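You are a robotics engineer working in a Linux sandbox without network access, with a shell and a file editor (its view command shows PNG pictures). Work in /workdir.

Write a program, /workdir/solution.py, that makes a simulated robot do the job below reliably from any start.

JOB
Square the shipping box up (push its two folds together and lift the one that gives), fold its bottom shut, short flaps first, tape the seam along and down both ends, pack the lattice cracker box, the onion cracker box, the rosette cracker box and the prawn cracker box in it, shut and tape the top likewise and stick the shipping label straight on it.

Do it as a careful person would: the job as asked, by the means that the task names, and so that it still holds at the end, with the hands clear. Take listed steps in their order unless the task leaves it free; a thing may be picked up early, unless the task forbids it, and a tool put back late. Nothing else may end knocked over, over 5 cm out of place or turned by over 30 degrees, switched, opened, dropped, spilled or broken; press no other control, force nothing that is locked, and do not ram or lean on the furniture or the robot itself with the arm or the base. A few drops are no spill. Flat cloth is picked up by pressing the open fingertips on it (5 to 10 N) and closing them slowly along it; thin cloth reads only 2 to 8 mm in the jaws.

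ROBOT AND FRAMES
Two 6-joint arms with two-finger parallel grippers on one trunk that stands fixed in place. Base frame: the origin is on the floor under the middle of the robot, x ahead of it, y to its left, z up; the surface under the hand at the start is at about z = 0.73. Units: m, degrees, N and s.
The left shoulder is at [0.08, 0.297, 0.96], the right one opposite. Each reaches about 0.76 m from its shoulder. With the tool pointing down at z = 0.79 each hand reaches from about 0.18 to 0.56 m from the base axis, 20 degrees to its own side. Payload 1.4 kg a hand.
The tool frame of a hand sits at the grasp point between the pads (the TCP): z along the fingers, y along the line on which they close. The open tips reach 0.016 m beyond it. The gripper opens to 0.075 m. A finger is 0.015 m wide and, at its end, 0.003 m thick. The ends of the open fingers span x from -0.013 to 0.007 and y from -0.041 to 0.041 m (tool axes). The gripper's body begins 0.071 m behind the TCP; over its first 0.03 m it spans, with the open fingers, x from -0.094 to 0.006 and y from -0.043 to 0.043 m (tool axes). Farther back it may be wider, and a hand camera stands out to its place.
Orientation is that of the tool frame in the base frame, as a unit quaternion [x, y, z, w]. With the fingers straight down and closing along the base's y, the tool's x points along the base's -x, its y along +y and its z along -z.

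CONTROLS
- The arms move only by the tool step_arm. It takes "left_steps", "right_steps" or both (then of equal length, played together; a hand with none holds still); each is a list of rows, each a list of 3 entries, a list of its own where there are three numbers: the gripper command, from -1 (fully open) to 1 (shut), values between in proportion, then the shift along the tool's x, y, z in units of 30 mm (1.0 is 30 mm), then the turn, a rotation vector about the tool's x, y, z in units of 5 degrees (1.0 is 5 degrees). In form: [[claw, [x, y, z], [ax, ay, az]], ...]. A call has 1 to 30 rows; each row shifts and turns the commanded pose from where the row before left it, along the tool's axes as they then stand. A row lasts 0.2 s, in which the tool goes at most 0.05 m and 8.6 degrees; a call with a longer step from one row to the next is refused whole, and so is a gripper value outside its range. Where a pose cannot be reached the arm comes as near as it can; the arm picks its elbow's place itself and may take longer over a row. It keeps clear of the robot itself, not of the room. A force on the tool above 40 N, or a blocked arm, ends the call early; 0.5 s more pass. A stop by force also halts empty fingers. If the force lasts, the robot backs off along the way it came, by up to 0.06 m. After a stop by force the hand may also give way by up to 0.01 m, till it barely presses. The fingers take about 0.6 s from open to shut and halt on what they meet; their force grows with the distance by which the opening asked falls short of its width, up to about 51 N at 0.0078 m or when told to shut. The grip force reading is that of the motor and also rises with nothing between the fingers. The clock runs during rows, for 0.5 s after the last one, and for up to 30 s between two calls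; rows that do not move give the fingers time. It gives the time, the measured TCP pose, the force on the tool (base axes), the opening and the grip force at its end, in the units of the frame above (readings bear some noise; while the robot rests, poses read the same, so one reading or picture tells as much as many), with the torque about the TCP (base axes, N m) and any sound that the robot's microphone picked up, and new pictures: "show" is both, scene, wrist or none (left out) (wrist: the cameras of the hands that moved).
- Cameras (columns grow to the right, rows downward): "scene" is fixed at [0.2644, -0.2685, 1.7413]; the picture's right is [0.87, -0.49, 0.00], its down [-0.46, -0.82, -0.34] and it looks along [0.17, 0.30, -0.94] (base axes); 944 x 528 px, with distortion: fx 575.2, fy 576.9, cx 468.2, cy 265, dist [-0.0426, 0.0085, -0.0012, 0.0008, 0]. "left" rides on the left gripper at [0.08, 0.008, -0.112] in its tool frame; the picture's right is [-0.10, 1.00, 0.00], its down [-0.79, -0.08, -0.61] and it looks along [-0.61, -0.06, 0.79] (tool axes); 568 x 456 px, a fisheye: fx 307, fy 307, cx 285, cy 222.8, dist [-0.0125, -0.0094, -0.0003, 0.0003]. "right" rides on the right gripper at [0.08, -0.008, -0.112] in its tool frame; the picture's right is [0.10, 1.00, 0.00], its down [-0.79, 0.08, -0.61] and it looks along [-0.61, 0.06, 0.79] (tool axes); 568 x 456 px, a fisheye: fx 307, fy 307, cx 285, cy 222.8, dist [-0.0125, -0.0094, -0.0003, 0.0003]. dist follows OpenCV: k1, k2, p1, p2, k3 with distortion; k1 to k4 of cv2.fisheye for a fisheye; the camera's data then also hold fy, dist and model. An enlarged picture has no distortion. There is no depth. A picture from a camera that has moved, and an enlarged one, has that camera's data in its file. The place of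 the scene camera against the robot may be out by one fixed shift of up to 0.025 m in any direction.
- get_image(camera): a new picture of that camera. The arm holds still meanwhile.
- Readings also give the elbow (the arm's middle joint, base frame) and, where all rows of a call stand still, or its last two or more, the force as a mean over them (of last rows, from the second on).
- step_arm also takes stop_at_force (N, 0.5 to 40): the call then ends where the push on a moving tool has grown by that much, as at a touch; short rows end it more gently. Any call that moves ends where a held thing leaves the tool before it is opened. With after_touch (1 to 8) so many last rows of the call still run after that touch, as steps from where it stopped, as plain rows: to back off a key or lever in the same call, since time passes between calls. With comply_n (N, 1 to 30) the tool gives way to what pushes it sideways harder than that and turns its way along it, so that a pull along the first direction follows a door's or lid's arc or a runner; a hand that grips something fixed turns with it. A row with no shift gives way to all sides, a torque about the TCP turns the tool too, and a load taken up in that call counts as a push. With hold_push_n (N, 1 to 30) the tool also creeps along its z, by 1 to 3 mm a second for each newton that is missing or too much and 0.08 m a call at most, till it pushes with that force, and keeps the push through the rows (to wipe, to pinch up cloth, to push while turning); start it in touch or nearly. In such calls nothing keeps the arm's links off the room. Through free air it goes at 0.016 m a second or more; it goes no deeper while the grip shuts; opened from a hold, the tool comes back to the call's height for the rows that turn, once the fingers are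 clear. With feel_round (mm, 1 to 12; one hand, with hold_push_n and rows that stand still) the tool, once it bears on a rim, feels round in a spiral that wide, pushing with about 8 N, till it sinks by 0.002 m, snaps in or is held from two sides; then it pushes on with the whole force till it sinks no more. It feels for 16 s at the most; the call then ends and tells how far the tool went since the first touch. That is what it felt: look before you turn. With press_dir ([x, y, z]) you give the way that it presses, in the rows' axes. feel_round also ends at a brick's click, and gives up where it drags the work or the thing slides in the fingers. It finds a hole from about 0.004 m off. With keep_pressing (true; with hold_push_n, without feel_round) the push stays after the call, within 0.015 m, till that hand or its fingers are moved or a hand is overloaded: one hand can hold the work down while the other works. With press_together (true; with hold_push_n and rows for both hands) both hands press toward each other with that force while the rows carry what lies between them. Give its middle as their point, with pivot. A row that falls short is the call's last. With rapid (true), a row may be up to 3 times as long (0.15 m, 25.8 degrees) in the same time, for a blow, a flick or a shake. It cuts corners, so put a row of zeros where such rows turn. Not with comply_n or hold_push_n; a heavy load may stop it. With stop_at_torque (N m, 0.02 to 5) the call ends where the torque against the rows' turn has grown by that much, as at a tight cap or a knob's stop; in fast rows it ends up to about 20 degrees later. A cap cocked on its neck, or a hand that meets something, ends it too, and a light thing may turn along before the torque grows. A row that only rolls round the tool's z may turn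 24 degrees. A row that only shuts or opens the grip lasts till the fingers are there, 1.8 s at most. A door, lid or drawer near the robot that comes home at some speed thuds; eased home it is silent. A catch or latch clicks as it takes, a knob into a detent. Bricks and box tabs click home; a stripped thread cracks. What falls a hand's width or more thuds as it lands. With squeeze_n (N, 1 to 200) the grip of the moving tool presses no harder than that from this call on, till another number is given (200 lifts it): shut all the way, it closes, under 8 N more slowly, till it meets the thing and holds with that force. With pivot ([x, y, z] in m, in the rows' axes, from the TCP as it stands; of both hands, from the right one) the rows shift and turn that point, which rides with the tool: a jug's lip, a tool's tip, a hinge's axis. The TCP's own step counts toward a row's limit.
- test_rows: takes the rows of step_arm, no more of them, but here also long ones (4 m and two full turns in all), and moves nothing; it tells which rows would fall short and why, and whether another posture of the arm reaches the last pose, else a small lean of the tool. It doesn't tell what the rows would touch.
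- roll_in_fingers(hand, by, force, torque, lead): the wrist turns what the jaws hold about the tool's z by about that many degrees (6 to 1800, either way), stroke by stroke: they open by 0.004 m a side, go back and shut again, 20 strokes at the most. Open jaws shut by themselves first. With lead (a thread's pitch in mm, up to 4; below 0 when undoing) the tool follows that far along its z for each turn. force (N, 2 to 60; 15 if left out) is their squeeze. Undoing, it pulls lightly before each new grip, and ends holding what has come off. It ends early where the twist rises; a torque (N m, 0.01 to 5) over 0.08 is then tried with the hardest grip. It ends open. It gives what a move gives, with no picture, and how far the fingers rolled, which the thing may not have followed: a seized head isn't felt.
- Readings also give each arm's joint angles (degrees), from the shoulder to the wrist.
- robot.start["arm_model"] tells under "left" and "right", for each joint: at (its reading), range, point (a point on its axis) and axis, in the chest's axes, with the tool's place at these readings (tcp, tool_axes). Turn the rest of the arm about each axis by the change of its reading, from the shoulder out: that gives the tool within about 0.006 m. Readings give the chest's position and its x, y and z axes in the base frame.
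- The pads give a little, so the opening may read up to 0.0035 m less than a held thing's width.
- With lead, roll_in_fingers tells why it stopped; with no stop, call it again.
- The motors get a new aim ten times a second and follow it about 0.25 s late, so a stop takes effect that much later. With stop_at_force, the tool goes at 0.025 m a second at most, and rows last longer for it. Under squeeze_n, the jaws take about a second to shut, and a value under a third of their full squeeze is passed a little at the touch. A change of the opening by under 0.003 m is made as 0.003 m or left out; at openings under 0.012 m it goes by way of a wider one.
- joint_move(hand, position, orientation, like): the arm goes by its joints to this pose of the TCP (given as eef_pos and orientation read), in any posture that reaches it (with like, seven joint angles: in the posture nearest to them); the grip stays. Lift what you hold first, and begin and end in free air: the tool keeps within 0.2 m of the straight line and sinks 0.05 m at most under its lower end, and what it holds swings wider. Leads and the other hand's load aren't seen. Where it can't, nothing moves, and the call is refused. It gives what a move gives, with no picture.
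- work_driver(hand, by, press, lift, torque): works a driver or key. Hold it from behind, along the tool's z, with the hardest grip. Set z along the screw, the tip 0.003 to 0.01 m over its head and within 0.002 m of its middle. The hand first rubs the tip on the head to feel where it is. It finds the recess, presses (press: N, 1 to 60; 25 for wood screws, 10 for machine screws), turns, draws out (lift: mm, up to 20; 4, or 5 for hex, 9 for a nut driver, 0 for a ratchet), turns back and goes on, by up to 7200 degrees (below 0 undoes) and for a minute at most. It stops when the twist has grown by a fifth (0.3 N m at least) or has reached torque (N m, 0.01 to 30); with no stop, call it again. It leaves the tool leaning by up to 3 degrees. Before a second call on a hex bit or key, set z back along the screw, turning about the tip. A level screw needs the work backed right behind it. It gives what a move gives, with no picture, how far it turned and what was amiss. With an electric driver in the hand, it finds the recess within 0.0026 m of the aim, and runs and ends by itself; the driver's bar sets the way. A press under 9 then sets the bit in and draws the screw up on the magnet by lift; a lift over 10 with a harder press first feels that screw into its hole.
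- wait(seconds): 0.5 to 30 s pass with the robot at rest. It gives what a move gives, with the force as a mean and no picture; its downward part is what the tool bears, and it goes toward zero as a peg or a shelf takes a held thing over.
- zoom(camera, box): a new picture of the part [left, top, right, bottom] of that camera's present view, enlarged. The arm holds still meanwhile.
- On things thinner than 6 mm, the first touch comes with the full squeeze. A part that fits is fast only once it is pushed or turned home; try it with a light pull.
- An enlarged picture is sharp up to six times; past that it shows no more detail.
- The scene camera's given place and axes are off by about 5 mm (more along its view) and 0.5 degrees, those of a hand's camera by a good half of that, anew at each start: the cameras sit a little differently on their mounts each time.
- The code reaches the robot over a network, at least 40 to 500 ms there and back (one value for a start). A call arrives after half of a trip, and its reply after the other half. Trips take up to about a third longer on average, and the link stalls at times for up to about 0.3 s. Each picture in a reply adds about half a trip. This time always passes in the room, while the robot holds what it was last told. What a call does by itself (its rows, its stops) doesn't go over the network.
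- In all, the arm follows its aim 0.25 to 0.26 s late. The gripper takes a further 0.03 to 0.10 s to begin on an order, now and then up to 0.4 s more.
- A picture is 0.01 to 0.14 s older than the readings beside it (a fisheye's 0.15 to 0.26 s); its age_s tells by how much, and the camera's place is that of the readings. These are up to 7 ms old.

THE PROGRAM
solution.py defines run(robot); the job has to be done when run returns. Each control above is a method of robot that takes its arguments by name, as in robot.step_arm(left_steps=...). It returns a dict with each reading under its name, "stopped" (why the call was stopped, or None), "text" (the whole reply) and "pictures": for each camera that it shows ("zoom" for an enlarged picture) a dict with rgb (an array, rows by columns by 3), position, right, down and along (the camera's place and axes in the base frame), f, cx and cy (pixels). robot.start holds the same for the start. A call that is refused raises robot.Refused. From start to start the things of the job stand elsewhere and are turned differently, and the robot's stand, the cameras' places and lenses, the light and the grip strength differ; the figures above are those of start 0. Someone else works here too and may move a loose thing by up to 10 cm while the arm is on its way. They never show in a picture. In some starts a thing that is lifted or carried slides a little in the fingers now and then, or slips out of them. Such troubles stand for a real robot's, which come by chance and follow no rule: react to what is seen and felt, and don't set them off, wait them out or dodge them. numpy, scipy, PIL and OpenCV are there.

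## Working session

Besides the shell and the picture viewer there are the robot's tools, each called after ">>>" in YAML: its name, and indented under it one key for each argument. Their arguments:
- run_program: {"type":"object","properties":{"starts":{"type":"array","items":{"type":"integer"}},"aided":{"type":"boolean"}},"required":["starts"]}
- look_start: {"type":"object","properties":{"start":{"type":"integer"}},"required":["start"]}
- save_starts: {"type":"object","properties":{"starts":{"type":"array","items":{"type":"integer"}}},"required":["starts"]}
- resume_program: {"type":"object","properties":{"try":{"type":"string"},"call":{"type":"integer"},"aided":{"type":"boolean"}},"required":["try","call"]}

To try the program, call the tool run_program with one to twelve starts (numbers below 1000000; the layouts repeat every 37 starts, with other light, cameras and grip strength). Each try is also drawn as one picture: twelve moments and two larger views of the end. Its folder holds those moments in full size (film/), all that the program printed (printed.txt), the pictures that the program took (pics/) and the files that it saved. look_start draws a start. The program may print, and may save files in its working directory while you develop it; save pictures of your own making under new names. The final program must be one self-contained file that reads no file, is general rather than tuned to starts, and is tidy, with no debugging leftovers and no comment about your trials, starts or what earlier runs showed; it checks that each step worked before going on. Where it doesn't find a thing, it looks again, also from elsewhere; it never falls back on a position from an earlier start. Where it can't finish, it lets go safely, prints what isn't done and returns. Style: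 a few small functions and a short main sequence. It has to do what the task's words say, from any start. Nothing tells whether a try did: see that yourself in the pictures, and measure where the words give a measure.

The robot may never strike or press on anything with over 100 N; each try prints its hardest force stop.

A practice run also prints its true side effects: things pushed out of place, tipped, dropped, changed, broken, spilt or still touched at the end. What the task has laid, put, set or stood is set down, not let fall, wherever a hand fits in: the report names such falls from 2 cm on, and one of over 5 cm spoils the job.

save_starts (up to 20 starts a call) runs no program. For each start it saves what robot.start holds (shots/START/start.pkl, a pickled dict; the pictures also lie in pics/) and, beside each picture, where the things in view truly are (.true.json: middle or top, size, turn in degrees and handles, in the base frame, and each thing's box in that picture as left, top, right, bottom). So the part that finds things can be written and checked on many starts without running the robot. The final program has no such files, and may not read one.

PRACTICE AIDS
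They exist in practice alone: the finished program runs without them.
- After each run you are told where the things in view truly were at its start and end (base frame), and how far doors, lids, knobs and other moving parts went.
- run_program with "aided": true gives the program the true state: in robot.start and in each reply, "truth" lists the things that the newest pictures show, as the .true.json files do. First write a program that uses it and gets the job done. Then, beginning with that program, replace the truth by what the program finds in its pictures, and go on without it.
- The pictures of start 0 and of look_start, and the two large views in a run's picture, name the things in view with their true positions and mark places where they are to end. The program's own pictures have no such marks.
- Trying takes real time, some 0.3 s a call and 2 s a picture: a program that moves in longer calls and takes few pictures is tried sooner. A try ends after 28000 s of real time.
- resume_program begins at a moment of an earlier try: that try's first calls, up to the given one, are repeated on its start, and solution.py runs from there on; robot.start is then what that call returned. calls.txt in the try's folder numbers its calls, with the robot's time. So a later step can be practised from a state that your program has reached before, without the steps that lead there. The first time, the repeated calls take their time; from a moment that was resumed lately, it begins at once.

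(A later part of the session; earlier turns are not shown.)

```bash
cd /workdir; cat src/h_tape.py; cat src/e_things.py; cat /tmp/s14.py
```

```text
# ---------------------------------------------------------------- taping

class Strip:
    """One strip of tape, rolled up the right end, along the seam and down the left end.

    x and z are where the roller is, with heights counted from the lid as the roller feels it, and y is where it finds the seam.
    """

    def __init__(self, box):
        self.box, self.rig, self.B, (self.left, self.right) = box, box.rig, box.T, box.rig.arms
        lean = np.clip(difference(TAPING_GRIP, self.right.grip)[1], -3, 3)
        self.grip = pose(ROLLER, spin(1, lean)) @ pose(-ROLLER) @ self.right.grip
        self.x = self.y = self.z = 0.

    def roll(self, x, z, tilt, push=(0, 0, 0), y=0., learn=0.5, speed=0.015, lid=None):
        """Moves the roller, and the left hand if it has a goal on the lid."""
        goals = {self.right: (rolling(x, z, tilt, self.y + y) @ self.grip, np.array(push)), **({self.left: lid} if lid else {})}
        self.rig.go(goals, self.B, learn, touching=[arm for arm in goals if goals[arm][1].any()], speed=speed)
        self.x, _, self.z = place(inverse(self.B) @ self.right.pose, self.right.tip) - LID * Z

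    def hover(self, x, z, tilt, y=0.):
        self.rig.settle({self.right: rolling(x, z, tilt, self.y + y) @ self.grip}, self.B, 4, 0.004, 0.7, 0.015)

    def lay(self, way, push, lid=None):
        """Rolls along a way until the tape is heard to run; if it is not, the roller presses harder and tries either side of the seam."""
        self.rig.heard = ""
        for y, harder in ((0, 1), (0, 1.4), (0.011, 1.4), (-0.011, 1.4), (0.02, 1.4), (-0.02, 1.4), (0, 1.9)):
            for x, z, tilt in way + way[-1:] * (1 + (y != 0)):
                self.roll(x, z, tilt, harder * push, y, lid=lid)
                if "rip" in self.rig.heard:
                    self.y += 0.8 * y
                    return
        raise Trouble("the tape does not run")

    def up_right_end(self):
        self.hover(0.085, 0.025, LEAD, -0.055)
        self.roll(0.085, 0.008, LEAD, -4 * Z, -0.055, speed=0.006)
        self.B = raised(self.B, self.z - 0.012)
        self.roll(0.1, 0.03, LEAD, y=-0.04)
        self.hover(0.14, 0.02, LEAD)
        self.hover(0.14, -0.048, LEAD)
        self.lay([(0.122, -0.054, LEAD), (0.122, -0.04, LEAD)], -4.5 * X)
        self.roll(0.122, -0.027, LEAD, -4.5 * X)
        if self.z < -0.02:
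            self.lay([(0.122, -0.008, LEAD)], -4.5 * X)
        edge = self.x
        self.roll(edge + 0.016, -0.01, LEAD)
        self.roll(edge + 0.016, 0.024, LEAD)
        self.hover(edge - 0.021, 0.022, LEAD)
        self.lay([(edge - 0.021, 0.012, 0), (edge - 0.038, 0.012, 0)], -7 * Z)

    def along_seam(self):
        """The left hand gives up the seam once the tape holds it, and then keeps the box from sliding."""
        box, rig, left = self.box, self.rig, self.left
        for x in (0.06, 0.037, 0.012):
            self.lay([(x, 0.012, 0)], -7 * Z)
        lift_off(box, left, (-0.04, 0.08, 0.06))
        box.scene.transit(left, box.T @ backed(on_lid(0.04), 0.03), 0)
        for x, tilt in ((-0.015, 15), (-0.045, 32), (-0.075, 48)):
            self.lay([(x, 0.012, tilt)], -7 * Z)
        rig.settle({left: on_lid(0.025)}, box.T)
        rig.go({left: (on_lid(0.002), -14 * Z)}, box.T, 0.5, touching=[left], speed=0.008)
        self.roll(-0.09, 0.012, 50, -6 * Z)
        self.B = raised(self.B, self.z - 0.012)
        for x in np.arange(-0.1, -0.16, -0.01):
            self.roll(x, 0.012, 50, -6 * Z, learn=0.2)
            if self.z < 0.004:
                break
        self.hover(self.x - 0.008, -0.012, 50)

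    def down_left_end(self):
        """Ends by tipping the gun until its blade parts the tape."""
        lid = (on_lid(0.002), -14 * Z - 3 * X)
        self.roll(self.x + 0.012, -0.012, 50, 4.5 * X, lid=lid)
        if self.z > -0.02:
            self.lay([(self.x, -0.031, 50)], 4.5 * X, lid)
        self.rig.heard = ""
        for z in (-0.047, -0.056):
            if "rip" not in self.rig.heard:
                self.roll(self.x, z, 50, 4.5 * X, lid=lid)
        for tilt in (42, 33, 25):
            if "snap" not in self.rig.heard.split("rip")[-1]:
                self.roll(self.x, -0.05, tilt, 4 * X)
        self.roll(self.x - 0.035, -0.05, 35, lid=(on_lid(0.002), -8 * Z))


def take_gun(box):
    """Takes the gun up and brings it over the box; one that sits badly in the hand is set down and taken anew."""
    scene, right = box.scene, box.rig.right
    for _ in range(8):
        if readiness(scene, "gun")[1] < 3:
            check(not gun_astray(scene), "the tape gun cannot be fetched while the left hand holds the seam")
            clear_away(scene, "gun")
        elif take(scene, right, "gun", GUN_GRIP):
            regard_gun(scene)
            scene.transit(right, box.T @ rolling(0.1, 0.06, LEAD, -0.05) @ TAPING_GRIP, speed=0.025)
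            if still_held(scene, right, "gun"):
                if regard_gun(scene) and apart(right.grip, TAPING_GRIP) < 0.035:
                    return
                put(scene, right, "gun", scene.aside["gun"])
    raise Trouble("the tape gun could not be taken up")


def tape_seam(box):
    """Lays a strip on the seam that the left hand holds shut."""
    scene, rig, (left, right) = box.scene, box.rig, box.rig.arms
    take_gun(box)
    strip = Strip(box)
    try:
        strip.up_right_end()
        strip.along_seam()
        strip.down_left_end()
    finally:
        T = shifted(inverse(box.T) @ right.pose, 0.015 * np.sign(strip.x) * (strip.z < 0) * X)
        rig.go({right: [T, raised(T, 0.05 - strip.z)]}, box.T, speed=0.015)
    lift_off(box, left, (-0.03, 0.03, 0.05))
    scene.watch(left, box.T)
    put(scene, right, "gun", scene.aside["gun"])
    scene.watch(right, box.T)
    box.look(0.03, 1, 3, unlikely=[dict(upper=np.array([90, 90, 53, 53.]))])
    check(box.upper.min() > 80, "the tape does not hold the seam")
    box.taped = True


# ---------------------------------------------------------------- the tape gun and the cracker boxes

def from_above(places, z, ends, pitches):
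    """Grips across a thing's y."""
    x, end, pitch = grid(places, ends, pitches).T
    return pose(np.c_[x, 0 * x, z + 0 * x], down(end, pitch))


LOOSE = ("gun",) + CRACKERS
HANDLE_GRIPS = np.vstack([from_above([0.025], -0.004, [0], range(10, 51, 10)), from_above([0.03], -0.004, [180], range(-30, 31, 10))])
RIGHTING_GRIPS = np.vstack([from_above([0.01], 0, [0], (30, 40, 50)), from_above([0.022], 0.003, [180], range(-40, 1, 10))])
CRACKER_GRIPS = from_above((-0.022, 0, 0.022), 0.003, (0, 180), range(-30, 61, 10))
ROLL_GRIPS = from_above([0.123], 0, (0, 180), range(-20, 31, 10))
NOSE_GRIPS = pose(ROLLER + 0.008 * Z, down(*grid((-30, 150), range(-20, 41, 10)).T))
NOSE_SLANTS = np.array([0, -20, 20, -40, 40])
GUN_STEPS = grid(*[np.arange(-0.16, 0.17, 0.02)] * 2, range(-60, 61, 15))
PACKING_GRIPS = np.array([CRACKER_GRIP, HALF_TURN @ CRACKER_GRIP])
SLANTS = grid((0, -11, 11, -22, 22, -40, 40), (0, -6, 6), (0, -11, 11))


def holding(arm, name, grip):
    """Notes that the arm holds a thing by this grip."""
    T, arm.grip = inverse(grip), grip
    if name == "gun":
        arm.carry([[*place(T, HUB), 0.055], [*place(T, ROLLER), 0.022], [*place(T, -0.05 * X), 0.02]], 5, place(T, 0.11 * X), place(T, ROLLER), name)
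    else:
        arm.carry([[*place(T, x * X), 0.03] for x in (-0.025, 0.025)], 0.5, name=name)
    return arm


def toppled(scene, name):
    """Whether a thing lies on a face from which it has to be laid over."""
    return len(scene.form[name]) > 4


def thickness(scene, name):
    """The opening of the jaws on a thing; the gun is taken by its handle or, when it stands on edge, by its roll."""
    half = scene.form[name][3][1]
    return 0.022 if name == "gun" and half > 0.04 else 2 * half - 0.001


def span(scene, name):
    return 0.058 if name == "gun" and thickness(scene, name) < 0.03 else OPEN


def hovering(T):
    return raised(backed(T, 0.035), 0.04)


def handling(scene, arm, name, T):
    """How easily the open hand gets to poses at a thing."""
    arm, blocks = copy.copy(arm), scene.blocks(name)
    arm.carry(None)
    return np.minimum(np.minimum(*(arm.ease(pose(), P, blocks, span(scene, name) - 0.005, TABLE - 0.014) for P in (T, hovering(T)))), 8)


def slanted(scene, arm, name, T, grips):
    """For each grip on a thing in frame T, the easiest slant of it, which the jaws straighten as they shut, and its score."""
    R = spin(2, SLANTS[:, 2]) @ spin(0, SLANTS[:, 0]) @ spin(1, SLANTS[:, 1])
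    poses = pose(grips[:, None, :3, 3] + np.maximum(np.abs(SLANTS[:, :1]) - 22, 0) / 3500 * Z, R @ grips[:, None, :3, :3])
    score = handling(scene, arm, name, T @ poses) - np.abs(SLANTS) @ [1 / 6, 1 / 8, 1 / 4]
    return poses[np.arange(len(grips)), score.argmax(1)], score.max(1)


def readiness(scene, name):
    """The easiest of the grips by which a thing is used, and its score."""
    arm, grips = (scene.rig.right, GUN_GRIP[None]) if name == "gun" else (scene.rig.left, PACKING_GRIPS)
    score = slanted(scene, arm, name, scene.at[name], grips)[1] - 99 * toppled(scene, name) - 2 * scene.misses[name]
    return grips[score.argmax()], score.max()


def take(scene, arm, name, grip):
    """Takes a thing up; returns whether it lay as expected and is in the hand."""
    rig, before, form = scene.rig, scene.at[name], scene.form[name]
    slant = slanted(scene, arm, name, before, grip[None])[0][0]
    above = blend(slant, hovering(slant), 0.7)
    scene.transit(arm, before @ hovering(slant), OPEN)
    rig.settle({arm: above}, before, 1)
    scene.recheck(name)
    T = scene.at[name]
    T = T @ HALF_TURN if name in CRACKERS and T[:3, 0] @ before[:3, 0] < 0 else T
    if apart(T, before) > 0.025 or scene.form[name][1] != form[1]:
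        return False
    arm.jaws, scene.aside[name] = span(scene, name), T
    rig.settle({arm: above}, T, tolerance=0.003)
    if rig.settle({arm: slant}, T, tolerance=0.003, blocked=0.018) < 0.018:
        rig.grip(arm, 0, 4, squeeze_n=200 if name == "gun" else 25)
    if abs(arm.width - thickness(scene, name)) > 0.007:
        scene.misses[name] += 1
        rig.grip(arm, OPEN)
        rig.go({arm: hovering(arm.pose)})
        scene.recheck(name)
        return False
    found = (inverse(T) @ arm.pose)[:3] * [[1], [0], [1]]
    holding(arm, name, pose(found[:, 3], frame(found[:, 2], found[:, 0])))
    scene.misses[name] = 0
    del scene.at[name]
    rig.go({arm: hovering(T @ slant)}, speed=0.015)
    return still_held(scene, arm, name)


def still_held(scene, arm, name):
    """Whether a thing is still in the hand; if it has slipped out, it is looked for."""
    if arm.width > 0.012:
        return True
    arm.carry(None)
    scene.rig.grip(arm, OPEN, 1)
    scene.seek(name)
    return False


def regard_gun(scene):
    """Finds by the right hand's camera how the gun sits in the fingers, in which it sags; returns whether it showed."""
    right, (faces, colours) = scene.rig.right, THINGS["gun"][0]
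    pads = pose(right.grip[:3, 3])
    right.carry(None)

    def grip(x):
        return nudged(pads, x) @ inverse(pads) @ right.grip

    fit = Fit(lambda x: moved(right.pose @ inverse(grip(x)), faces), colours, np.zeros(6), (1, 6, 1, 0.005, 0.001, 0.002),
              [scene.view(right, (0.2, 0.001))], 0.015, 0.004)
    holding(right, "gun", grip(fit.x * (fit.share > 0.5)))
    return fit.share > 0.5


def put(scene, arm, name, T):
    """Sets the thing in the hand down in frame T."""
    rig, goal = scene.rig, T @ arm.grip
    if name == "gun":
        if not toppled(scene, name):
            regard_gun(scene)
        goal = T @ slanted(scene, arm, name, T, arm.grip[None])[0][0]
    scene.transit(arm, hovering(goal), speed=0.025)
    rig.settle({arm: blend(goal, hovering(goal), 0.4)}, tries=1)
    if still_held(scene, arm, name):
        rig.go({arm: (raised(goal, -0.004), -2 * Z)}, learn=0.5, touching=[arm], speed=0.006)
        arm.carry(None)
        rig.go({arm: raised(goal, -0.002)}, speed=0.006)
        rig.grip(arm, span(scene, name) if name == "gun" else min(arm.width + 0.018, OPEN))
        if T[2, 2] < 0.9:
            rig.go({arm: backed(arm.pose, 0.045)}, speed=0.012)
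        arm.jaws = OPEN
        rig.go({arm: hovering(arm.pose)}, speed=0.02)
        scene.at[name], scene.form[name] = level(spot_of(T), THINGS[name][1]), THINGS[name]
        scene.recheck(name)


def free_frames(scene, name, z):
    """Frames in which a thing has room on its side of the table, scored by how far they are from the work and the edges."""
    if name == "gun":
        spots, outline = grid(np.arange(0, 0.6, 0.025), np.arange(-0.75, -0.35, 0.025), range(-70, 101, 10)), GUN_OUTLINE
    else:
        spots, outline = grid(np.arange(0.2, 0.7, 0.025), np.arange(0.05, 0.6, 0.025), range(0, 360, 30)), CRACKER_OUTLINE
    frames = level(spots, z)
    frames = frames[scene.room(frames, outline, (name,), -0.01) > 5]
    P = place(frames, outline)
    inside = -block_gap(P, 0, (scene.at["table"], TABLE_TOP)).max(1)
    return frames, 60 * np.minimum(length(P[..., :2] - [0.45, -0.1]).min(1), 0.36) + 40 * np.minimum(inside, 0.08)


def grips_on(scene, name):
    if name in CRACKERS:
        return CRACKER_GRIPS[np.abs(CRACKER_GRIPS[:, 0, 3]) < scene.form[name][3][0]]
    if thickness(scene, name) > 0.03:
        return raised(ROLL_GRIPS, TABLE + 0.083 - scene.form[name][1])
    return RIGHTING_GRIPS if toppled(scene, name) else HANDLE_GRIPS


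def handiness(scene, name, arms):
    """The score of the easiest grip that one of the arms can get on a thing."""
    return max(slanted(scene, arm, name, scene.at[name], grips_on(scene, name))[1].max() for arm in arms)


def move(scene, name, frames, worth, least=-12):
    """Moves a thing to the one of the frames that is worth most, by grips that score at least this; returns whether it tried."""
    plans, family, misses = [], grips_on(scene, name), scene.misses[name]
    for arm in scene.rig.arms if name in CRACKERS else [scene.rig.right]:
        here = slanted(scene, arm, name, scene.at[name], family)[1] + min(misses, 2) * RANDOM.normal(size=len(family))
        for k in np.argsort(-here)[:12]:
            if here[k] > max(here.max() - 4, least):
                there = handling(scene, arm, name, frames @ family[k]) if len(frames) > 1 else slanted(scene, arm, name, frames, family[[k]])[1]
                score = 3 * np.minimum(there, 5) + 5 * min(here[k], 3) + here[k] / 2 + worth
                plans += [(score.max(), arm, frames[score.argmax()], family[k])] * bool(there[score.argmax()] > least)
    if not plans:
        return False
    _, arm, T, grip = max(plans, key=lambda plan: plan[0])
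    if name in CRACKERS:
        if min(apart(T @ turn, scene.at[name]) for turn in (pose(), HALF_TURN)) < 0.03 and not misses:
            return False
        scene.park(scene.rig.other(arm))
    if take(scene, arm, name, grip):
        if toppled(scene, name):
            T = frames[(3 * np.minimum(handling(scene, arm, name, frames @ arm.grip), 5) + worth).argmax()]
        put(scene, arm, name, T)
    if name in CRACKERS and arm.side < 0:
        scene.park(arm)
    return True


def handle_reach(scene, frames):
    return handling(scene, scene.rig.right, "gun", frames[:, None] @ grips_on(scene, "gun")[::2]).max(1)


def next_drag(scene):
    """The gun's frames on a short, free way to where its handle can be reached, the grip by which to pull it, and that grip's score.

    Pulled far to a side, the gun swings in behind its nose.
    """
    mirror = np.diag([1, -1 if toppled(scene, "gun") else 1, 1, 1])
    distance, heading = grid(np.arange(0.06, 0.35, 0.02), range(-143, 108, 10)).T
    run, aside = np.linspace(0, 1, 5)[:, None] * distance, heading - np.clip(heading, -53, 17)
    ways = pose(ROLLER + run[..., None] * toward(heading), spin(2, aside * (1 - np.exp(-run / 0.15)))) @ pose(-ROLLER)
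    ways = scene.at["gun"] @ mirror @ ways @ mirror
    rooms = [scene.room(ways, GUN_OUTLINE[3:] @ mirror[:3, :3], ("gun",) + but, -0.01) for but in ((), ("leaflet",))]
    lack = np.maximum(*[min(room[0, 0], 4) - room.min(0) for room in rooms])
    worth = handle_reach(scene, ways[-1]) - 15 * distance - np.abs(aside) / 30 - np.maximum(lack, 0)
    grips = pose(NOSE_GRIPS[:, :3, 3], spin(2, NOSE_SLANTS)[:, None] @ NOSE_GRIPS[:, :3, :3])
    grips = mirror @ grips.reshape(-1, 4, 4) @ mirror
    ease = handling(scene, scene.rig.right, "gun", ways[::2, :, None] @ grips).min(0) - np.repeat(np.abs(NOSE_SLANTS), len(NOSE_GRIPS)) / 10
    k = (worth + 3 * np.minimum(ease.max(1), 0) + 10 * np.minimum(ease.max(1) + 3, 0)).argmax()
    return ways[:, k], grips[ease[k].argmax()], ease[k].max()


def drag_gun(scene):
    """Pulls the gun by its nose if its handle is too far off or under the trunk; returns whether it tried."""
    rig, right = scene.rig, scene.rig.right
    direct = handiness(scene, "gun", [right])
    if direct >= 1 or thickness(scene, "gun") > 0.03:
        return False
    way, grip, ease = next_drag(scene)
    if ease <= max(direct, -12):
        return False
    scene.transit(right, hovering(way[0] @ grip), OPEN)
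    if scene.recheck("gun") < 0.03:
        way = scene.at["gun"] @ inverse(way[0]) @ way
        rig.settle({right: blend(grip, hovering(grip), 0.7)}, way[0])
        rig.settle({right: grip}, way[0], tolerance=0.003)
        rig.grip(right, 0, 4, squeeze_n=25)
        rig.go({right: list(way @ grip)}, learn=0.5, speed=0.01)
        rig.go({right: right.pose})
        scene.at["gun"] = level(spot_of(right.pose @ inverse(grip)), way[0, 2, 3])
        rig.grip(right, OPEN)
        rig.go({right: hovering(right.pose)}, speed=0.02)
        scene.recheck("gun")
    return True


def clear_away(scene, name, later=None, reserved=(), least=-12):
    """Moves a thing out of the way and off the reserved blocks, to where it is easy to take up for its use in the later scene.

    A thing that has fallen on the wrong face is laid over. Returns whether a move was tried.
    """
    arm, grips = (scene.rig.right, GUN_GRIP[None]) if name == "gun" else (scene.rig.left, PACKING_GRIPS)
    if name == "gun" and drag_gun(scene):
        return True
    frames, score = free_frames(scene, name, THINGS[name][1])
    if not len(frames):
        return False
    ready = handling(later or scene, arm, name, frames[:, None] @ grips).max(1)
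    if name in CRACKERS:
        score += 2 * np.minimum(handling(scene, arm, name, frames[:, None] @ CRACKER_GRIPS[::3]).max(1), 3)
        score += sum(200 * np.clip(block_gap(place(frames, CRACKER_OUTLINE) - 0.019 * Z, 0, block).min(1), -0.04, 0) for block in reserved)
    score += np.maximum(ready, ready / 5)
    if toppled(scene, name):
        (faces, _), _, _, _, *turns = scene.form[name]
        frames = np.vstack([frames @ pose((resting(faces, R) - THINGS[name][1]) * Z, R) for R, _ in turns])
        score = np.concatenate([score - cost for _, cost in turns])
    return move(scene, name, frames, score, least)


def gun_astray(scene):
    return toppled(scene, "gun") or handiness(scene, "gun", [scene.rig.right]) < 1


def fetch_gun(scene):
    """Lays the gun the right way up and within easy reach, if it is not."""
    for _ in range(4):
        if gun_astray(scene):
            clear_away(scene, "gun")
exec(open('/tmp/st.py').read())
def vw(s,name):
    p=loadpic(f'{s.dir}/pics/{name}.png'); c=name.split('_')[1]
    if c=='scene': return View(p,s.eye,s.eye_spread,s.tone[c])
    arm=getattr(s.rig,c); arm.q=arm.ik(camera_pose(p)@inverse(arm.camera))+arm.offset; arm.width=OPEN
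    v=View(p,arm.pose@arm.mount,(0.6,0.0025),s.tone[c]); v.hide_arm(arm,True); return v
def take(scene,arm,name,grip): arm.grip=grip; print(' TAKE',arm.name,grip[:3,3],grip[:3,2],'%.1f'%slanted(scene,arm,name,scene.at[name],grip[None])[1][0],end=''); scene.g=grip; return True
def put(scene,arm,name,T):
    for R,c in scene.form[name][4:]:
        if np.allclose(R[2],T[2,:3]): print(' cost %.1f'%c,end='')
    print(' PUT',spot_of(T),T[2,3].round(3),'tool z',(T@scene.g)[:3,2],'%.1f'%handling(scene,arm,name,T@scene.g),end='')
if __name__=='__main__':
  ims=[]
  for d,sets in (('148_303',('772_right 774_right 776_scene','778_right 781_right 783_scene')),('148_307',('708_right 710_right 712_scene','714_right 717_right 719_scene'))):
    s=load(d,60); s.park=lambda a:0
    for names in sets:
        views=[vw(s,n) for n in names.split()]; s.at.pop('gun',None); t=time.time()
        for f in [THINGS['gun']]+FALLEN['gun']:
            fits=s.candidates('gun',f,views,s.everywhere('gun')); b=max(fits,key=lambda x:x[0]); print('%.2f'%b[0],b[1],len(fits),end='; ')
        print(s.find('gun',views),'%.0fs'%(time.time()-t),end='')
        if 'gun' in s.at:
            faces,col=s.form['gun'][0]; fit=Fit(lambda x:moved(s.at['gun'],faces),col,[],[],views,0); ims+=[draw(v,[fit])[-456:,-568:] for v in views[1:]]
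            t=time.time(); print(clear_away(s,'gun'),'%.0fs'%(time.time()-t))
  tile(ims,4,450)
  print([(f[1],f[2],f[3],len(f)-4) for f in FALLEN['gun']])
```

```bash
cd /workdir; cat src/d_scene.py; sed -n 1,200p src/c_vision.py | grep -n "def \|class " ; grep -n "class Fit" -A45 src/c_vision.py; grep -n "def nudged" -A6 src/a_geometry.py; grep -n "def level" -A8 src/a_geometry.py; grep -n "def spot_of" -A6 src/a_geometry.py
```

```text
# ---------------------------------------------------------------- what is where

def lengthwise(views, F):
    """Turns the flat box's frame the right way round: the dark slit between its upper flaps is nearer to the fold that stays down."""
    def shade(view, F):
        lines = grid(np.arange(-0.042, -0.017, 0.002), np.r_[-0.12:-0.06:0.01, 0.07:0.13:0.01], [0.002])
        u, v = np.clip(view.pixels(place(inverse(view.T) @ F, lines)), 0, view.size - 1).astype(int).T
        light, seen = view.tones[v, u, 2].reshape(13, -1), (view.free[v, u] > 0.5).reshape(13, -1).all(0)
        return ((light.max(0) - light.min(0)) * seen).sum()

    return max(F, F @ HALF_TURN, key=lambda F: sum(shade(view, F) for view in views))


class Scene:
    """The cameras' calibration and the frames of the things on the table."""

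    def __init__(self, rig):
        self.rig, self.at, self.home, self.tone, self.box = rig, {}, {}, {}, None
        self.form, self.aside, self.misses = dict(THINGS), {}, dict.fromkeys(THINGS, 0)
        self.eye, self.eye_spread = camera_pose(rig.robot.start["pictures"]["scene"]), (0.5, 0.012)

    def blocks(self, *but):
        """The room that the things and the two walls beside the table take; until they are known, all but the nearest room."""
        if not self.at:
            return [(pose(R=spin(2, heading)) @ pose((distance + 0.1, 0, 1)), np.array([0.1, 1.5, 1]))
                    for heading, distance in ((-45, 0.62), (0, 0.62), (45, 0.6), (90, 0.45))] + [(pose((0.5, 0, TABLE)), np.array([1, 1, 0.085]))]
        blocks = [(T @ pose(self.form[name][2]), np.array(self.form[name][3]))
                  for name, T in self.at.items() if name not in but + ("table",)]
        walls = [((0, 0.72, 0.5), (1.5, 0.1, 1)), ((0.48, 0, 0.5), (0.1, 1.5, 1))] * ("walls" not in but)
        blocks += self.box.blocks() if self.box and "box" not in but else []
        return blocks + [(self.at["table"] @ pose(p), np.array(half)) for p, half in walls]

    def room(self, frames, outline, but=(), overhang=0.03):
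        """Scores frames of a thing by how far its outline is from other things, the trunk and the table's edge."""
        P = place(frames, outline) * [1, 1, 0] + 0.75 * Z
        gap = overhang - block_gap(P, 0, (self.at["table"], TABLE_TOP))
        for block in self.blocks(*but) + [(raised(TRUNK[0], -0.07), TRUNK[1])] * ("trunk" not in but):
            gap = np.minimum(gap, block_gap(P, 0, block))
        return 500 * gap.min(-1)

    def views(self, target):
        """Pictures from the scene camera and from each hand whose camera faces the target."""
        arms = [arm for arm in self.rig.arms if unit(place(inverse(arm.pose @ arm.mount), target))[2] > 0.6]
        return [self.view(arm) for arm in [None] + arms]

    def transit(self, arm, goal, width=None, but=(), **options):
        self.rig.transit(arm, goal, self.blocks(*but), width, **options)

    def view(self, arm=None, spread=(0.6, 0.0025)):
        """A new picture from a hand's camera or, with no arm, from the scene camera."""
        name = arm.name if arm else "scene"
        picture = self.rig.robot.get_image(camera=name)["pictures"][name]
        view = View(picture, arm.pose @ arm.mount if arm else self.eye, spread if arm else self.eye_spread, self.tone.get(name, 0.))
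        for each in self.rig.arms:
            view.hide_arm(each, each is arm)
        return view

    def balance(self, name, views):
        """Takes the tone of the bare table as a camera's zero: it is the one that is common, along with that of card."""
        tones = []
        for view in views:
            uv = view.pixels(place(inverse(view.T), grid(np.arange(0.36, 0.62, 0.005), np.arange(-0.5, 0.2, 0.005), [TABLE])))
            u, v = uv[((uv > 0) & (uv < view.size)).all(1)].astype(int).T
            tones += list(view.tones[v, u][view.free[v, u] > 0.5])
        check(len(tones) > 500, "the %s camera does not show the table" % name)
        tones = RANDOM.choice(np.array(tones), 3000)
        table, card = ((np.abs(tones - tones[:300, None] - d) < (0.035, 0.035, 0.25)).all(-1).sum(1) for d in (0, CARD_TONE))
        tones = tones[(np.abs(tones - tones[(table * card).argmax()])[:, :2] < 0.06).all(1)]
        self.tone[name] = np.median(tones[tones[:, 2] > np.percentile(tones[:, 2], 90) - 0.3], 0)
        for view in views:
            view.tones -= self.tone[name]

    def everywhere(self, name):
        """The spots on the table at which a thing may lie."""
        if name == "leaflet":
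            spots = grid(np.arange(-0.05, 0.19, 0.015), np.arange(-0.3, 0.3, 0.015), range(-25, 26, 5))
        else:
            step, turn, most = dict(flat=(0.025, 10, 180), gun=(0.018, 9, 180), label=(0.014, 15, 75)).get(name, (0.014, 24, 180))
            spots = grid(np.arange(-0.38, 0.3, step), np.arange(-0.6, 0.6, step), range(-most, most, turn))
        return np.c_[place(self.at["table"], spots * [1, 1, 0])[:, :2], spots[:, 2] + heading_of(self.at["table"])]

    def candidates(self, name, form, views, spots):
        """Fits one form of a thing at the spots where it seems to be; its first faces have to show, as they tell its heading."""
        (faces, colours), z, middle, half = form[:4]
        others, fits = self.blocks(name, "walls"), []
        for spot in itertools.islice(search([view.without(others) for view in views], (faces, colours), z, spots), 9):
            T = level(spot, z) @ pose(middle)
            seeing = [view.without([(B, size) for B, size in others if B[2, 3] < FLAT + 0.005 or
                                    length((B - view.T)[:3, 3]) < length((T - view.T)[:3, 3])]) for view in views]
            seeing.sort(key=lambda view: -len(view.shades(place(T, grid(*[(-1, 0, 1)] * 3) * half))) / (0.6 + length((T - view.T)[:3, 3])))
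            fit = Fit(lambda x: moved(level(x, z), faces), colours, spot, (0.02, 0.02, 15), seeing[:5], max(0.012, max(half) / 6), 0.008)
            fits.append((fit.share * (fit.covariance[2, 2] < 2.5 ** 2 and fit.hits[:7].sum() > 7), fit.x, form))
            if len(fits) > (name in CRACKERS) and max(share for share, _, _ in fits) > (0.7 if len(fits) < 4 else 0.55):
                break
        return fits

    def find(self, name, views, spots=None):
        """Looks for a thing at the spots, or all over the table, and notes its frame if it shows well enough.

        A thing that has been touched or lost may lie on another of its faces.
        """
        fits = []
        for form in [THINGS[name]] + FALLEN.get(name, []) * (name in self.aside):
            if name in CRACKERS or all(share < 0.75 for share, _, _ in fits):
                fits += self.candidates(name, form, views, self.everywhere(name) if spots is None else spots)
        share, spot, form = max(fits, key=lambda fit: fit[0] + 0.04 * (fit[2] is self.form[name]))
        if share < 0.5:
            return False
        self.at[name], self.form[name] = level(spot, form[1]), form
        if name == "flat":
            self.at[name] = lengthwise(views, self.at[name])
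        return True

    def recheck(self, name):
        """Looks at a thing again before it is touched, and returns how far it is from where it was."""
        before, ((faces, colours), _, middle) = self.at[name], self.form[name][:3]
        views = self.views(place(before, np.array(middle)))
        near = grid(*[np.linspace(-1, 1, 5)] * 3) * [0.015, 0.015, 8] + spot_of(before)
        around = grid(*[np.arange(-0.13, 0.13, 0.013)] * 2, range(-180, 180, 12)) + spot_of(before)
        if not (self.find(name, views, near) or Fit(lambda x: moved(before, faces), colours, [], [], views, 0.005).share > 0.6
                or self.find(name, views, around)):
            aims, self.aside[name] = [arm.aim for arm in self.rig.arms], before
            self.seek(name)
            if apart(self.at[name], before) < 0.03:
                for arm, aim in zip(self.rig.arms, aims):
                    self.transit(arm, aim)
        return apart(self.at[name], before)

    def whole(self, names):
        """A model of the named things as they stand."""
        return model(*[(moved(self.at[n], faces[None]), colour) for n in names for faces, colour in zip(*THINGS[n][0])])

    def refine(self, views):
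        """Fits all known things to the views at once; the first view is the scene camera's, which is corrected too."""
        names = list(self.at)
        fit = Fit(lambda x: np.vstack([moved(level(spot, THINGS[n][1]), THINGS[n][0][0]) for n, spot in zip(names, x.reshape(-1, 3))]),
                  self.whole(names)[1], np.concatenate([spot_of(self.at[n]) for n in names]), (0.02, 0.02, 5) * len(names), views, 0)
        self.at = {n: level(spot, THINGS[n][1]) for n, spot in zip(names, fit.x.reshape(-1, 3))}
        self.eye = views[0].T = nudged(views[0].T, fit.nudges[0])

    def postures(self, arm, count, targets, liked=()):
        """Unlike poses of a hand from which its camera shows the targets, and from some of them the liked points."""
        share = RANDOM.uniform(size=(6, 6000))
        R = down(arm.side * (45 - 135 * share[0]), 65 * share[1]) @ spin(2, 220 * share[2] - 110)
        T = pose(np.c_[0.15 + 0.4 * share[3], arm.side * (0.55 * share[4] - 0.1), 0.88 + 0.14 * share[5]], R)
        rays = unit(place(inverse(T @ arm.mount), np.array([*targets, *liked])))
        seen = (rays[..., 2] > 0.72) & (rays[..., 1] < 0.2)
        T = T[(arm.margin(T) > 10) & seen[:, :len(targets)].all(1) & (seen.all(1) | (RANDOM.uniform(size=len(T)) < 0.03))]
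        T = T[arm.clearance(T, self.blocks(), OPEN, self.rig.other(arm).spheres(), 0.8) > 0.04]
        check(len(T), "the %s hand has no room to look" % arm.name)
        q, chosen = arm.ik(T), [0]
        while len(chosen) < count:
            chosen.append(length(q[:, None] - q[chosen]).min(1).argmax())
        return T[sorted(set(chosen), key=lambda i: q[i, 5])]

    def calibrate(self, shots, names, rounds):
        """Finds the joints' offsets and the cameras' seats from hand pictures of these things, which it shifts to suit."""
        faces, colours = self.whole(names)
        spread = np.r_[([2] * 5 + [3] + [0.3] * 3 + [0.003] * 3) * 2, 0.03, 0.03, 3]
        z = np.r_[np.concatenate([np.r_[arm.offset, arm.seat] for arm in self.rig.arms]), 0, 0, 0] / spread

        def predicted(z, arm, q):
            own = (z * spread)[12 * (arm.side < 0):][:12]
            return inverse(level((z * spread)[24:], 0)) @ arm.fk(q + own[:6]) @ arm.camera @ nudged(pose(), own[6:])

        for reach, start in rounds:
            sights = []
            for arm, q, view in shots:
                view.T, view.spread = predicted(z, arm, q), np.repeat(start, 3)
                fit = Fit(lambda x: faces, colours, [], [], [view], reach, 0.02)
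                weight = np.linalg.cholesky(np.linalg.inv(fit.covariance + np.diag(np.repeat((0.35, 0.0015), 3) ** 2))).T
                sights += [(arm, q, nudged(view.T, fit.nudges[0]), weight)] * bool(fit.share > 0.55)
            z = least_squares(lambda z: np.concatenate([z] + [w @ difference(predicted(z, arm, q), T) for arm, q, T, w in sights]),
                              z, loss="soft_l1", f_scale=1.5, max_nfev=10).x
        world = level((z * spread)[24:], 0)
        self.eye, self.at = world @ self.eye, {name: world @ T for name, T in self.at.items()}
        for arm, q, view in shots:
            view.T, view.spread = world @ predicted(z, arm, q), np.repeat((0.6, 0.0025), 3)
        for arm, own in zip(self.rig.arms, (z * spread)[:24].reshape(2, 12)):
            check(sum(sight[0] is arm for sight in sights) > 1, "the %s camera does not show the things" % arm.name)
            change, arm.offset, arm.seat = own[:6] - arm.offset, own[:6], own[6:]
            arm.q, arm.aim = arm.q + change, arm.fk(arm.ik(arm.aim) + change)

    def park(self, arm):
        """Folds an arm up out of the way."""
        self.transit(arm, arm.fk(arm.folded))

    def watch(self, arm, T, width=None):
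        """Takes a hand aside, to where its camera overlooks the work in frame T."""
        x, y, z, pitch = grid((0.31, 0.27, 0.35, 0.22, 0.17), (0.38, 0.33, 0.28, 0.22, 0.16), (0.98, 1.03), (42, 32, 22)).T
        poses = pose(np.c_[x, T[1, 3] + y * arm.side, z], down(-arm.side * np.degrees(np.arctan2(y, T[0, 3] - x)), pitch))
        cost = 150 * np.maximum(0.34 - np.hypot(y, T[0, 3] - x), 0) + (42 - pitch) / 10
        self.transit(arm, arm.easiest(pose(), poses, self.blocks(), cost=cost)[0], width)

    def look_around(self):
        """Pictures from each hand in unlike postures, and one from the scene camera with the arms pieced out."""
        shots, overviews = [], []
        for arm in self.rig.arms:
            self.park(arm)
        for arm, far in zip(self.rig.arms, ((0.5, 0.2, TABLE), (0.3, -0.45, TABLE))):
            for i, T in enumerate(self.postures(arm, 7, [(0.43, -0.16, TABLE)], [far])):
                self.transit(arm, T)
                self.rig.grip(arm, OPEN, 1)
                shots.append((arm, arm.q, self.view(arm)))
                overviews += [self.view()] if i % 2 == 0 else []
            self.balance(arm.name, [view for owner, _, view in shots if owner is arm])
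            self.park(arm)
        overview = self.view()
        for view in overviews:
            overview.tones = np.where(overview.free[..., None] > 0, overview.tones, view.tones)
            overview.free = np.maximum(overview.free, view.free)
        self.balance("scene", [overview])
        return shots, overview

    def survey(self):
        """Finds everything, and calibrates the arms and cameras on the way."""
        self.at, self.tone = {}, {}
        shots, overview = self.look_around()
        views = [overview] + [view for _, _, view in shots]
        spots = grid(np.arange(0.2, 0.7, 0.025), np.arange(-0.5, 0.2, 0.025), range(-180, 0, 10))
        self.at["flat"] = level(next(search(views, *THINGS["flat"][:2], spots, 1)), THINGS["flat"][1])
        self.calibrate(shots, ["flat"], ((0.05, (3, 0.015)), (0.02, (1.5, 0.007))))
        faces, colours = self.whole(["flat"])
        overview.T = nudged(overview.T, Fit(lambda x: faces, colours, [], [], [overview], 0.04).nudges[0])
        spots = grid(np.arange(0.3, 0.85, 0.02), np.arange(-0.55, 0.1, 0.02), range(-60, 20, 3))
        spot = next(search(views, TABLE_RIM, TABLE, spots, 1, 400))
        self.at["table"] = level(Fit(lambda x: moved(level(x, TABLE), THINGS["table"][0][0]), ["table"], spot, (0.03, 0.03, 3), views, 0, 0.03).x, TABLE)
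        missing = [name for name in list(THINGS)[1:] if not self.find(name, views)]
        self.refine(views)
        self.calibrate(shots, [name for name in self.at if name not in ("table", "leaflet")], ((0.008, (1, 0.005)),))
        overview.T = self.eye
        self.refine(views)
        self.eye_spread = (0.08, 0.001)
        for name in missing:
            self.find(name, views) or self.seek(name)
        self.home = dict(self.at)

    def seek(self, name):
        """Looks for a thing again, from the scene camera and with the hands over one part of the table after another."""
        parts = [(arm, arm.side * across) for arm in self.rig.arms for across in (0.4, 0.1)]
        for arm, across in parts[2:] + parts[:2] if name == "gun" else parts:
            if len(arm.held) == 0 and arm.jaws > 0.05:
                views = []
                for T in self.postures(arm, 2, [place(self.at["table"], (-0.2, across, 0))]):
                    self.rig.transit(arm, T, self.blocks(name))
                    views.append(self.view(arm))
                self.park(arm)
                if self.find(name, views + [self.view()]):
                    return
        raise Trouble("the %s was not found" % name)
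4:def ramp(v, zero, one):
26:def camera_pose(picture):
31:class View:
34:    def __init__(self, picture, T, spread, tone=0.):
41:    def pixels(self, P):
55:    def hide(self, points):
61:    def without(self, blocks):
69:    def covered(self, blocks, colour, point):
74:    def shades(self, P):
80:    def hide_arm(self, arm, own):
96:    def colour(self, name):
99:    def usable(self, colours):
103:    def layers(self, colours):
107:def moved(T, faces):
113:def first_hit(faces, rays):
120:def border(faces, step):
131:class Edges:
134:    def __init__(self, view, shapes, step, colour, spacing):
152:    def strength(self, uv, layers, gap):
154:        def sample(p):
164:class Fit:
171:    def __init__(self, shape, colours, guess, spread, views, reach=0.02, spacing=0.012):
188:    def edges(self):
164:class Fit:
165-    """Fits shape(x), an array of faces, to views, starting at most reach off.
166-
167-    Leaves x, the nudges of the cameras, the covariance of both, how many points of the outline were found,
168-    and their share of those that should have been.
169-    """
170-
171-    def __init__(self, shape, colours, guess, spread, views, reach=0.02, spacing=0.012):
172-        self.shape, self.views, self.spacing, self.n = shape, views, spacing, len(guess)
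173-        names = sorted(set(colours))
174-        self.colour = np.array([names.index(name) for name in colours])
175-        self.guess = np.r_[guess, np.zeros(6 * len(views))]
176-        self.spread = np.concatenate([spread] + [view.spread for view in views])
177-        self.state, self.information = np.zeros(len(self.guess)), np.eye(len(self.guess))
178-        self.layers = {view: view.layers(names) for view in views}
179-        while reach > 0.002:
180-            self.scatter(reach)
181-            reach *= 0.55
182-        for window in (0.005, 0.004, 0.003, 0.002):
183-            self.polish(window)
184-        values = self.guess + self.state * self.spread
185-        self.x, self.nudges = values[:self.n], values[self.n:].reshape(-1, 6)
186-        self.covariance = np.linalg.inv(self.information) * np.outer(self.spread, self.spread)
187-
188-    def edges(self):
189-        values = self.guess + self.spread * (self.state + 1e-3 * np.eye(len(self.state) + 1, len(self.state), -1))
190-        shapes = [self.shape(v[:self.n]) for v in values[:self.n + 1]]
191-        found = []
192-        for i, view in enumerate(self.views):
193-            own = self.n + 6 * i + np.arange(6)
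194-            eyes = [inverse(nudged(view.T, values[j, own])) for j in np.r_[0, own + 1]]
195-            edge = Edges(view, [moved(eyes[0], s) for s in shapes] + [moved(eye, shapes[0]) for eye in eyes[1:]],
196-                         1e-3, self.colour, self.spacing)
197-            columns = np.eye(len(self.state))[np.r_[np.arange(self.n), own]]
198-            edge.motion, edge.slope = edge.motion @ columns, edge.slope @ columns
199-            found += [edge] * (len(edge.uv) > 3)
200-        return found
201-
202-    def scatter(self, reach):
203-        """Tries random changes of about this size on blurred pictures and keeps the best."""
204-        edges = self.edges()
205-        if not edges:
206-            return
207-        slope = np.vstack([e.slope / e.scale[:, None] for e in edges])
208-        stiffness, modes = np.linalg.eigh(slope.T @ slope / len(slope) * 4 / reach ** 2)
209-        modes = modes / np.sqrt(1 + np.abs(stiffness)) * (stiffness > 0.05)
103:def nudged(T, change):
104-    return pose(T[..., :3, 3] + change[..., 3:], Rotation.from_rotvec(change[..., :3], degrees=True).as_matrix() @ T[..., :3, :3])
105-
106-
107-def difference(A, B):
108-    """The change that nudges B into A."""
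109-    turn = Rotation.from_matrix((A @ inverse(B))[..., :3, :3]).as_rotvec(degrees=True)
81:def level(spot, z):
82-    """The level frame at height z over a spot (x, y, heading)."""
83-    spot = np.asarray(spot, float)
84-    return pose(spot * [1, 1, 0] + z * Z, spin(2, spot[..., 2]))
85-
86-
87-def spot_of(T):
88-    return np.array([T[0, 3], T[1, 3], heading_of(T)])
89-
87:def spot_of(T):
88-    return np.array([T[0, 3], T[1, 3], heading_of(T)])
89-
90-
91-def shifted(T, d):
92-    return pose(T[..., :3, 3] + d, T[..., :3, :3])
93-
```

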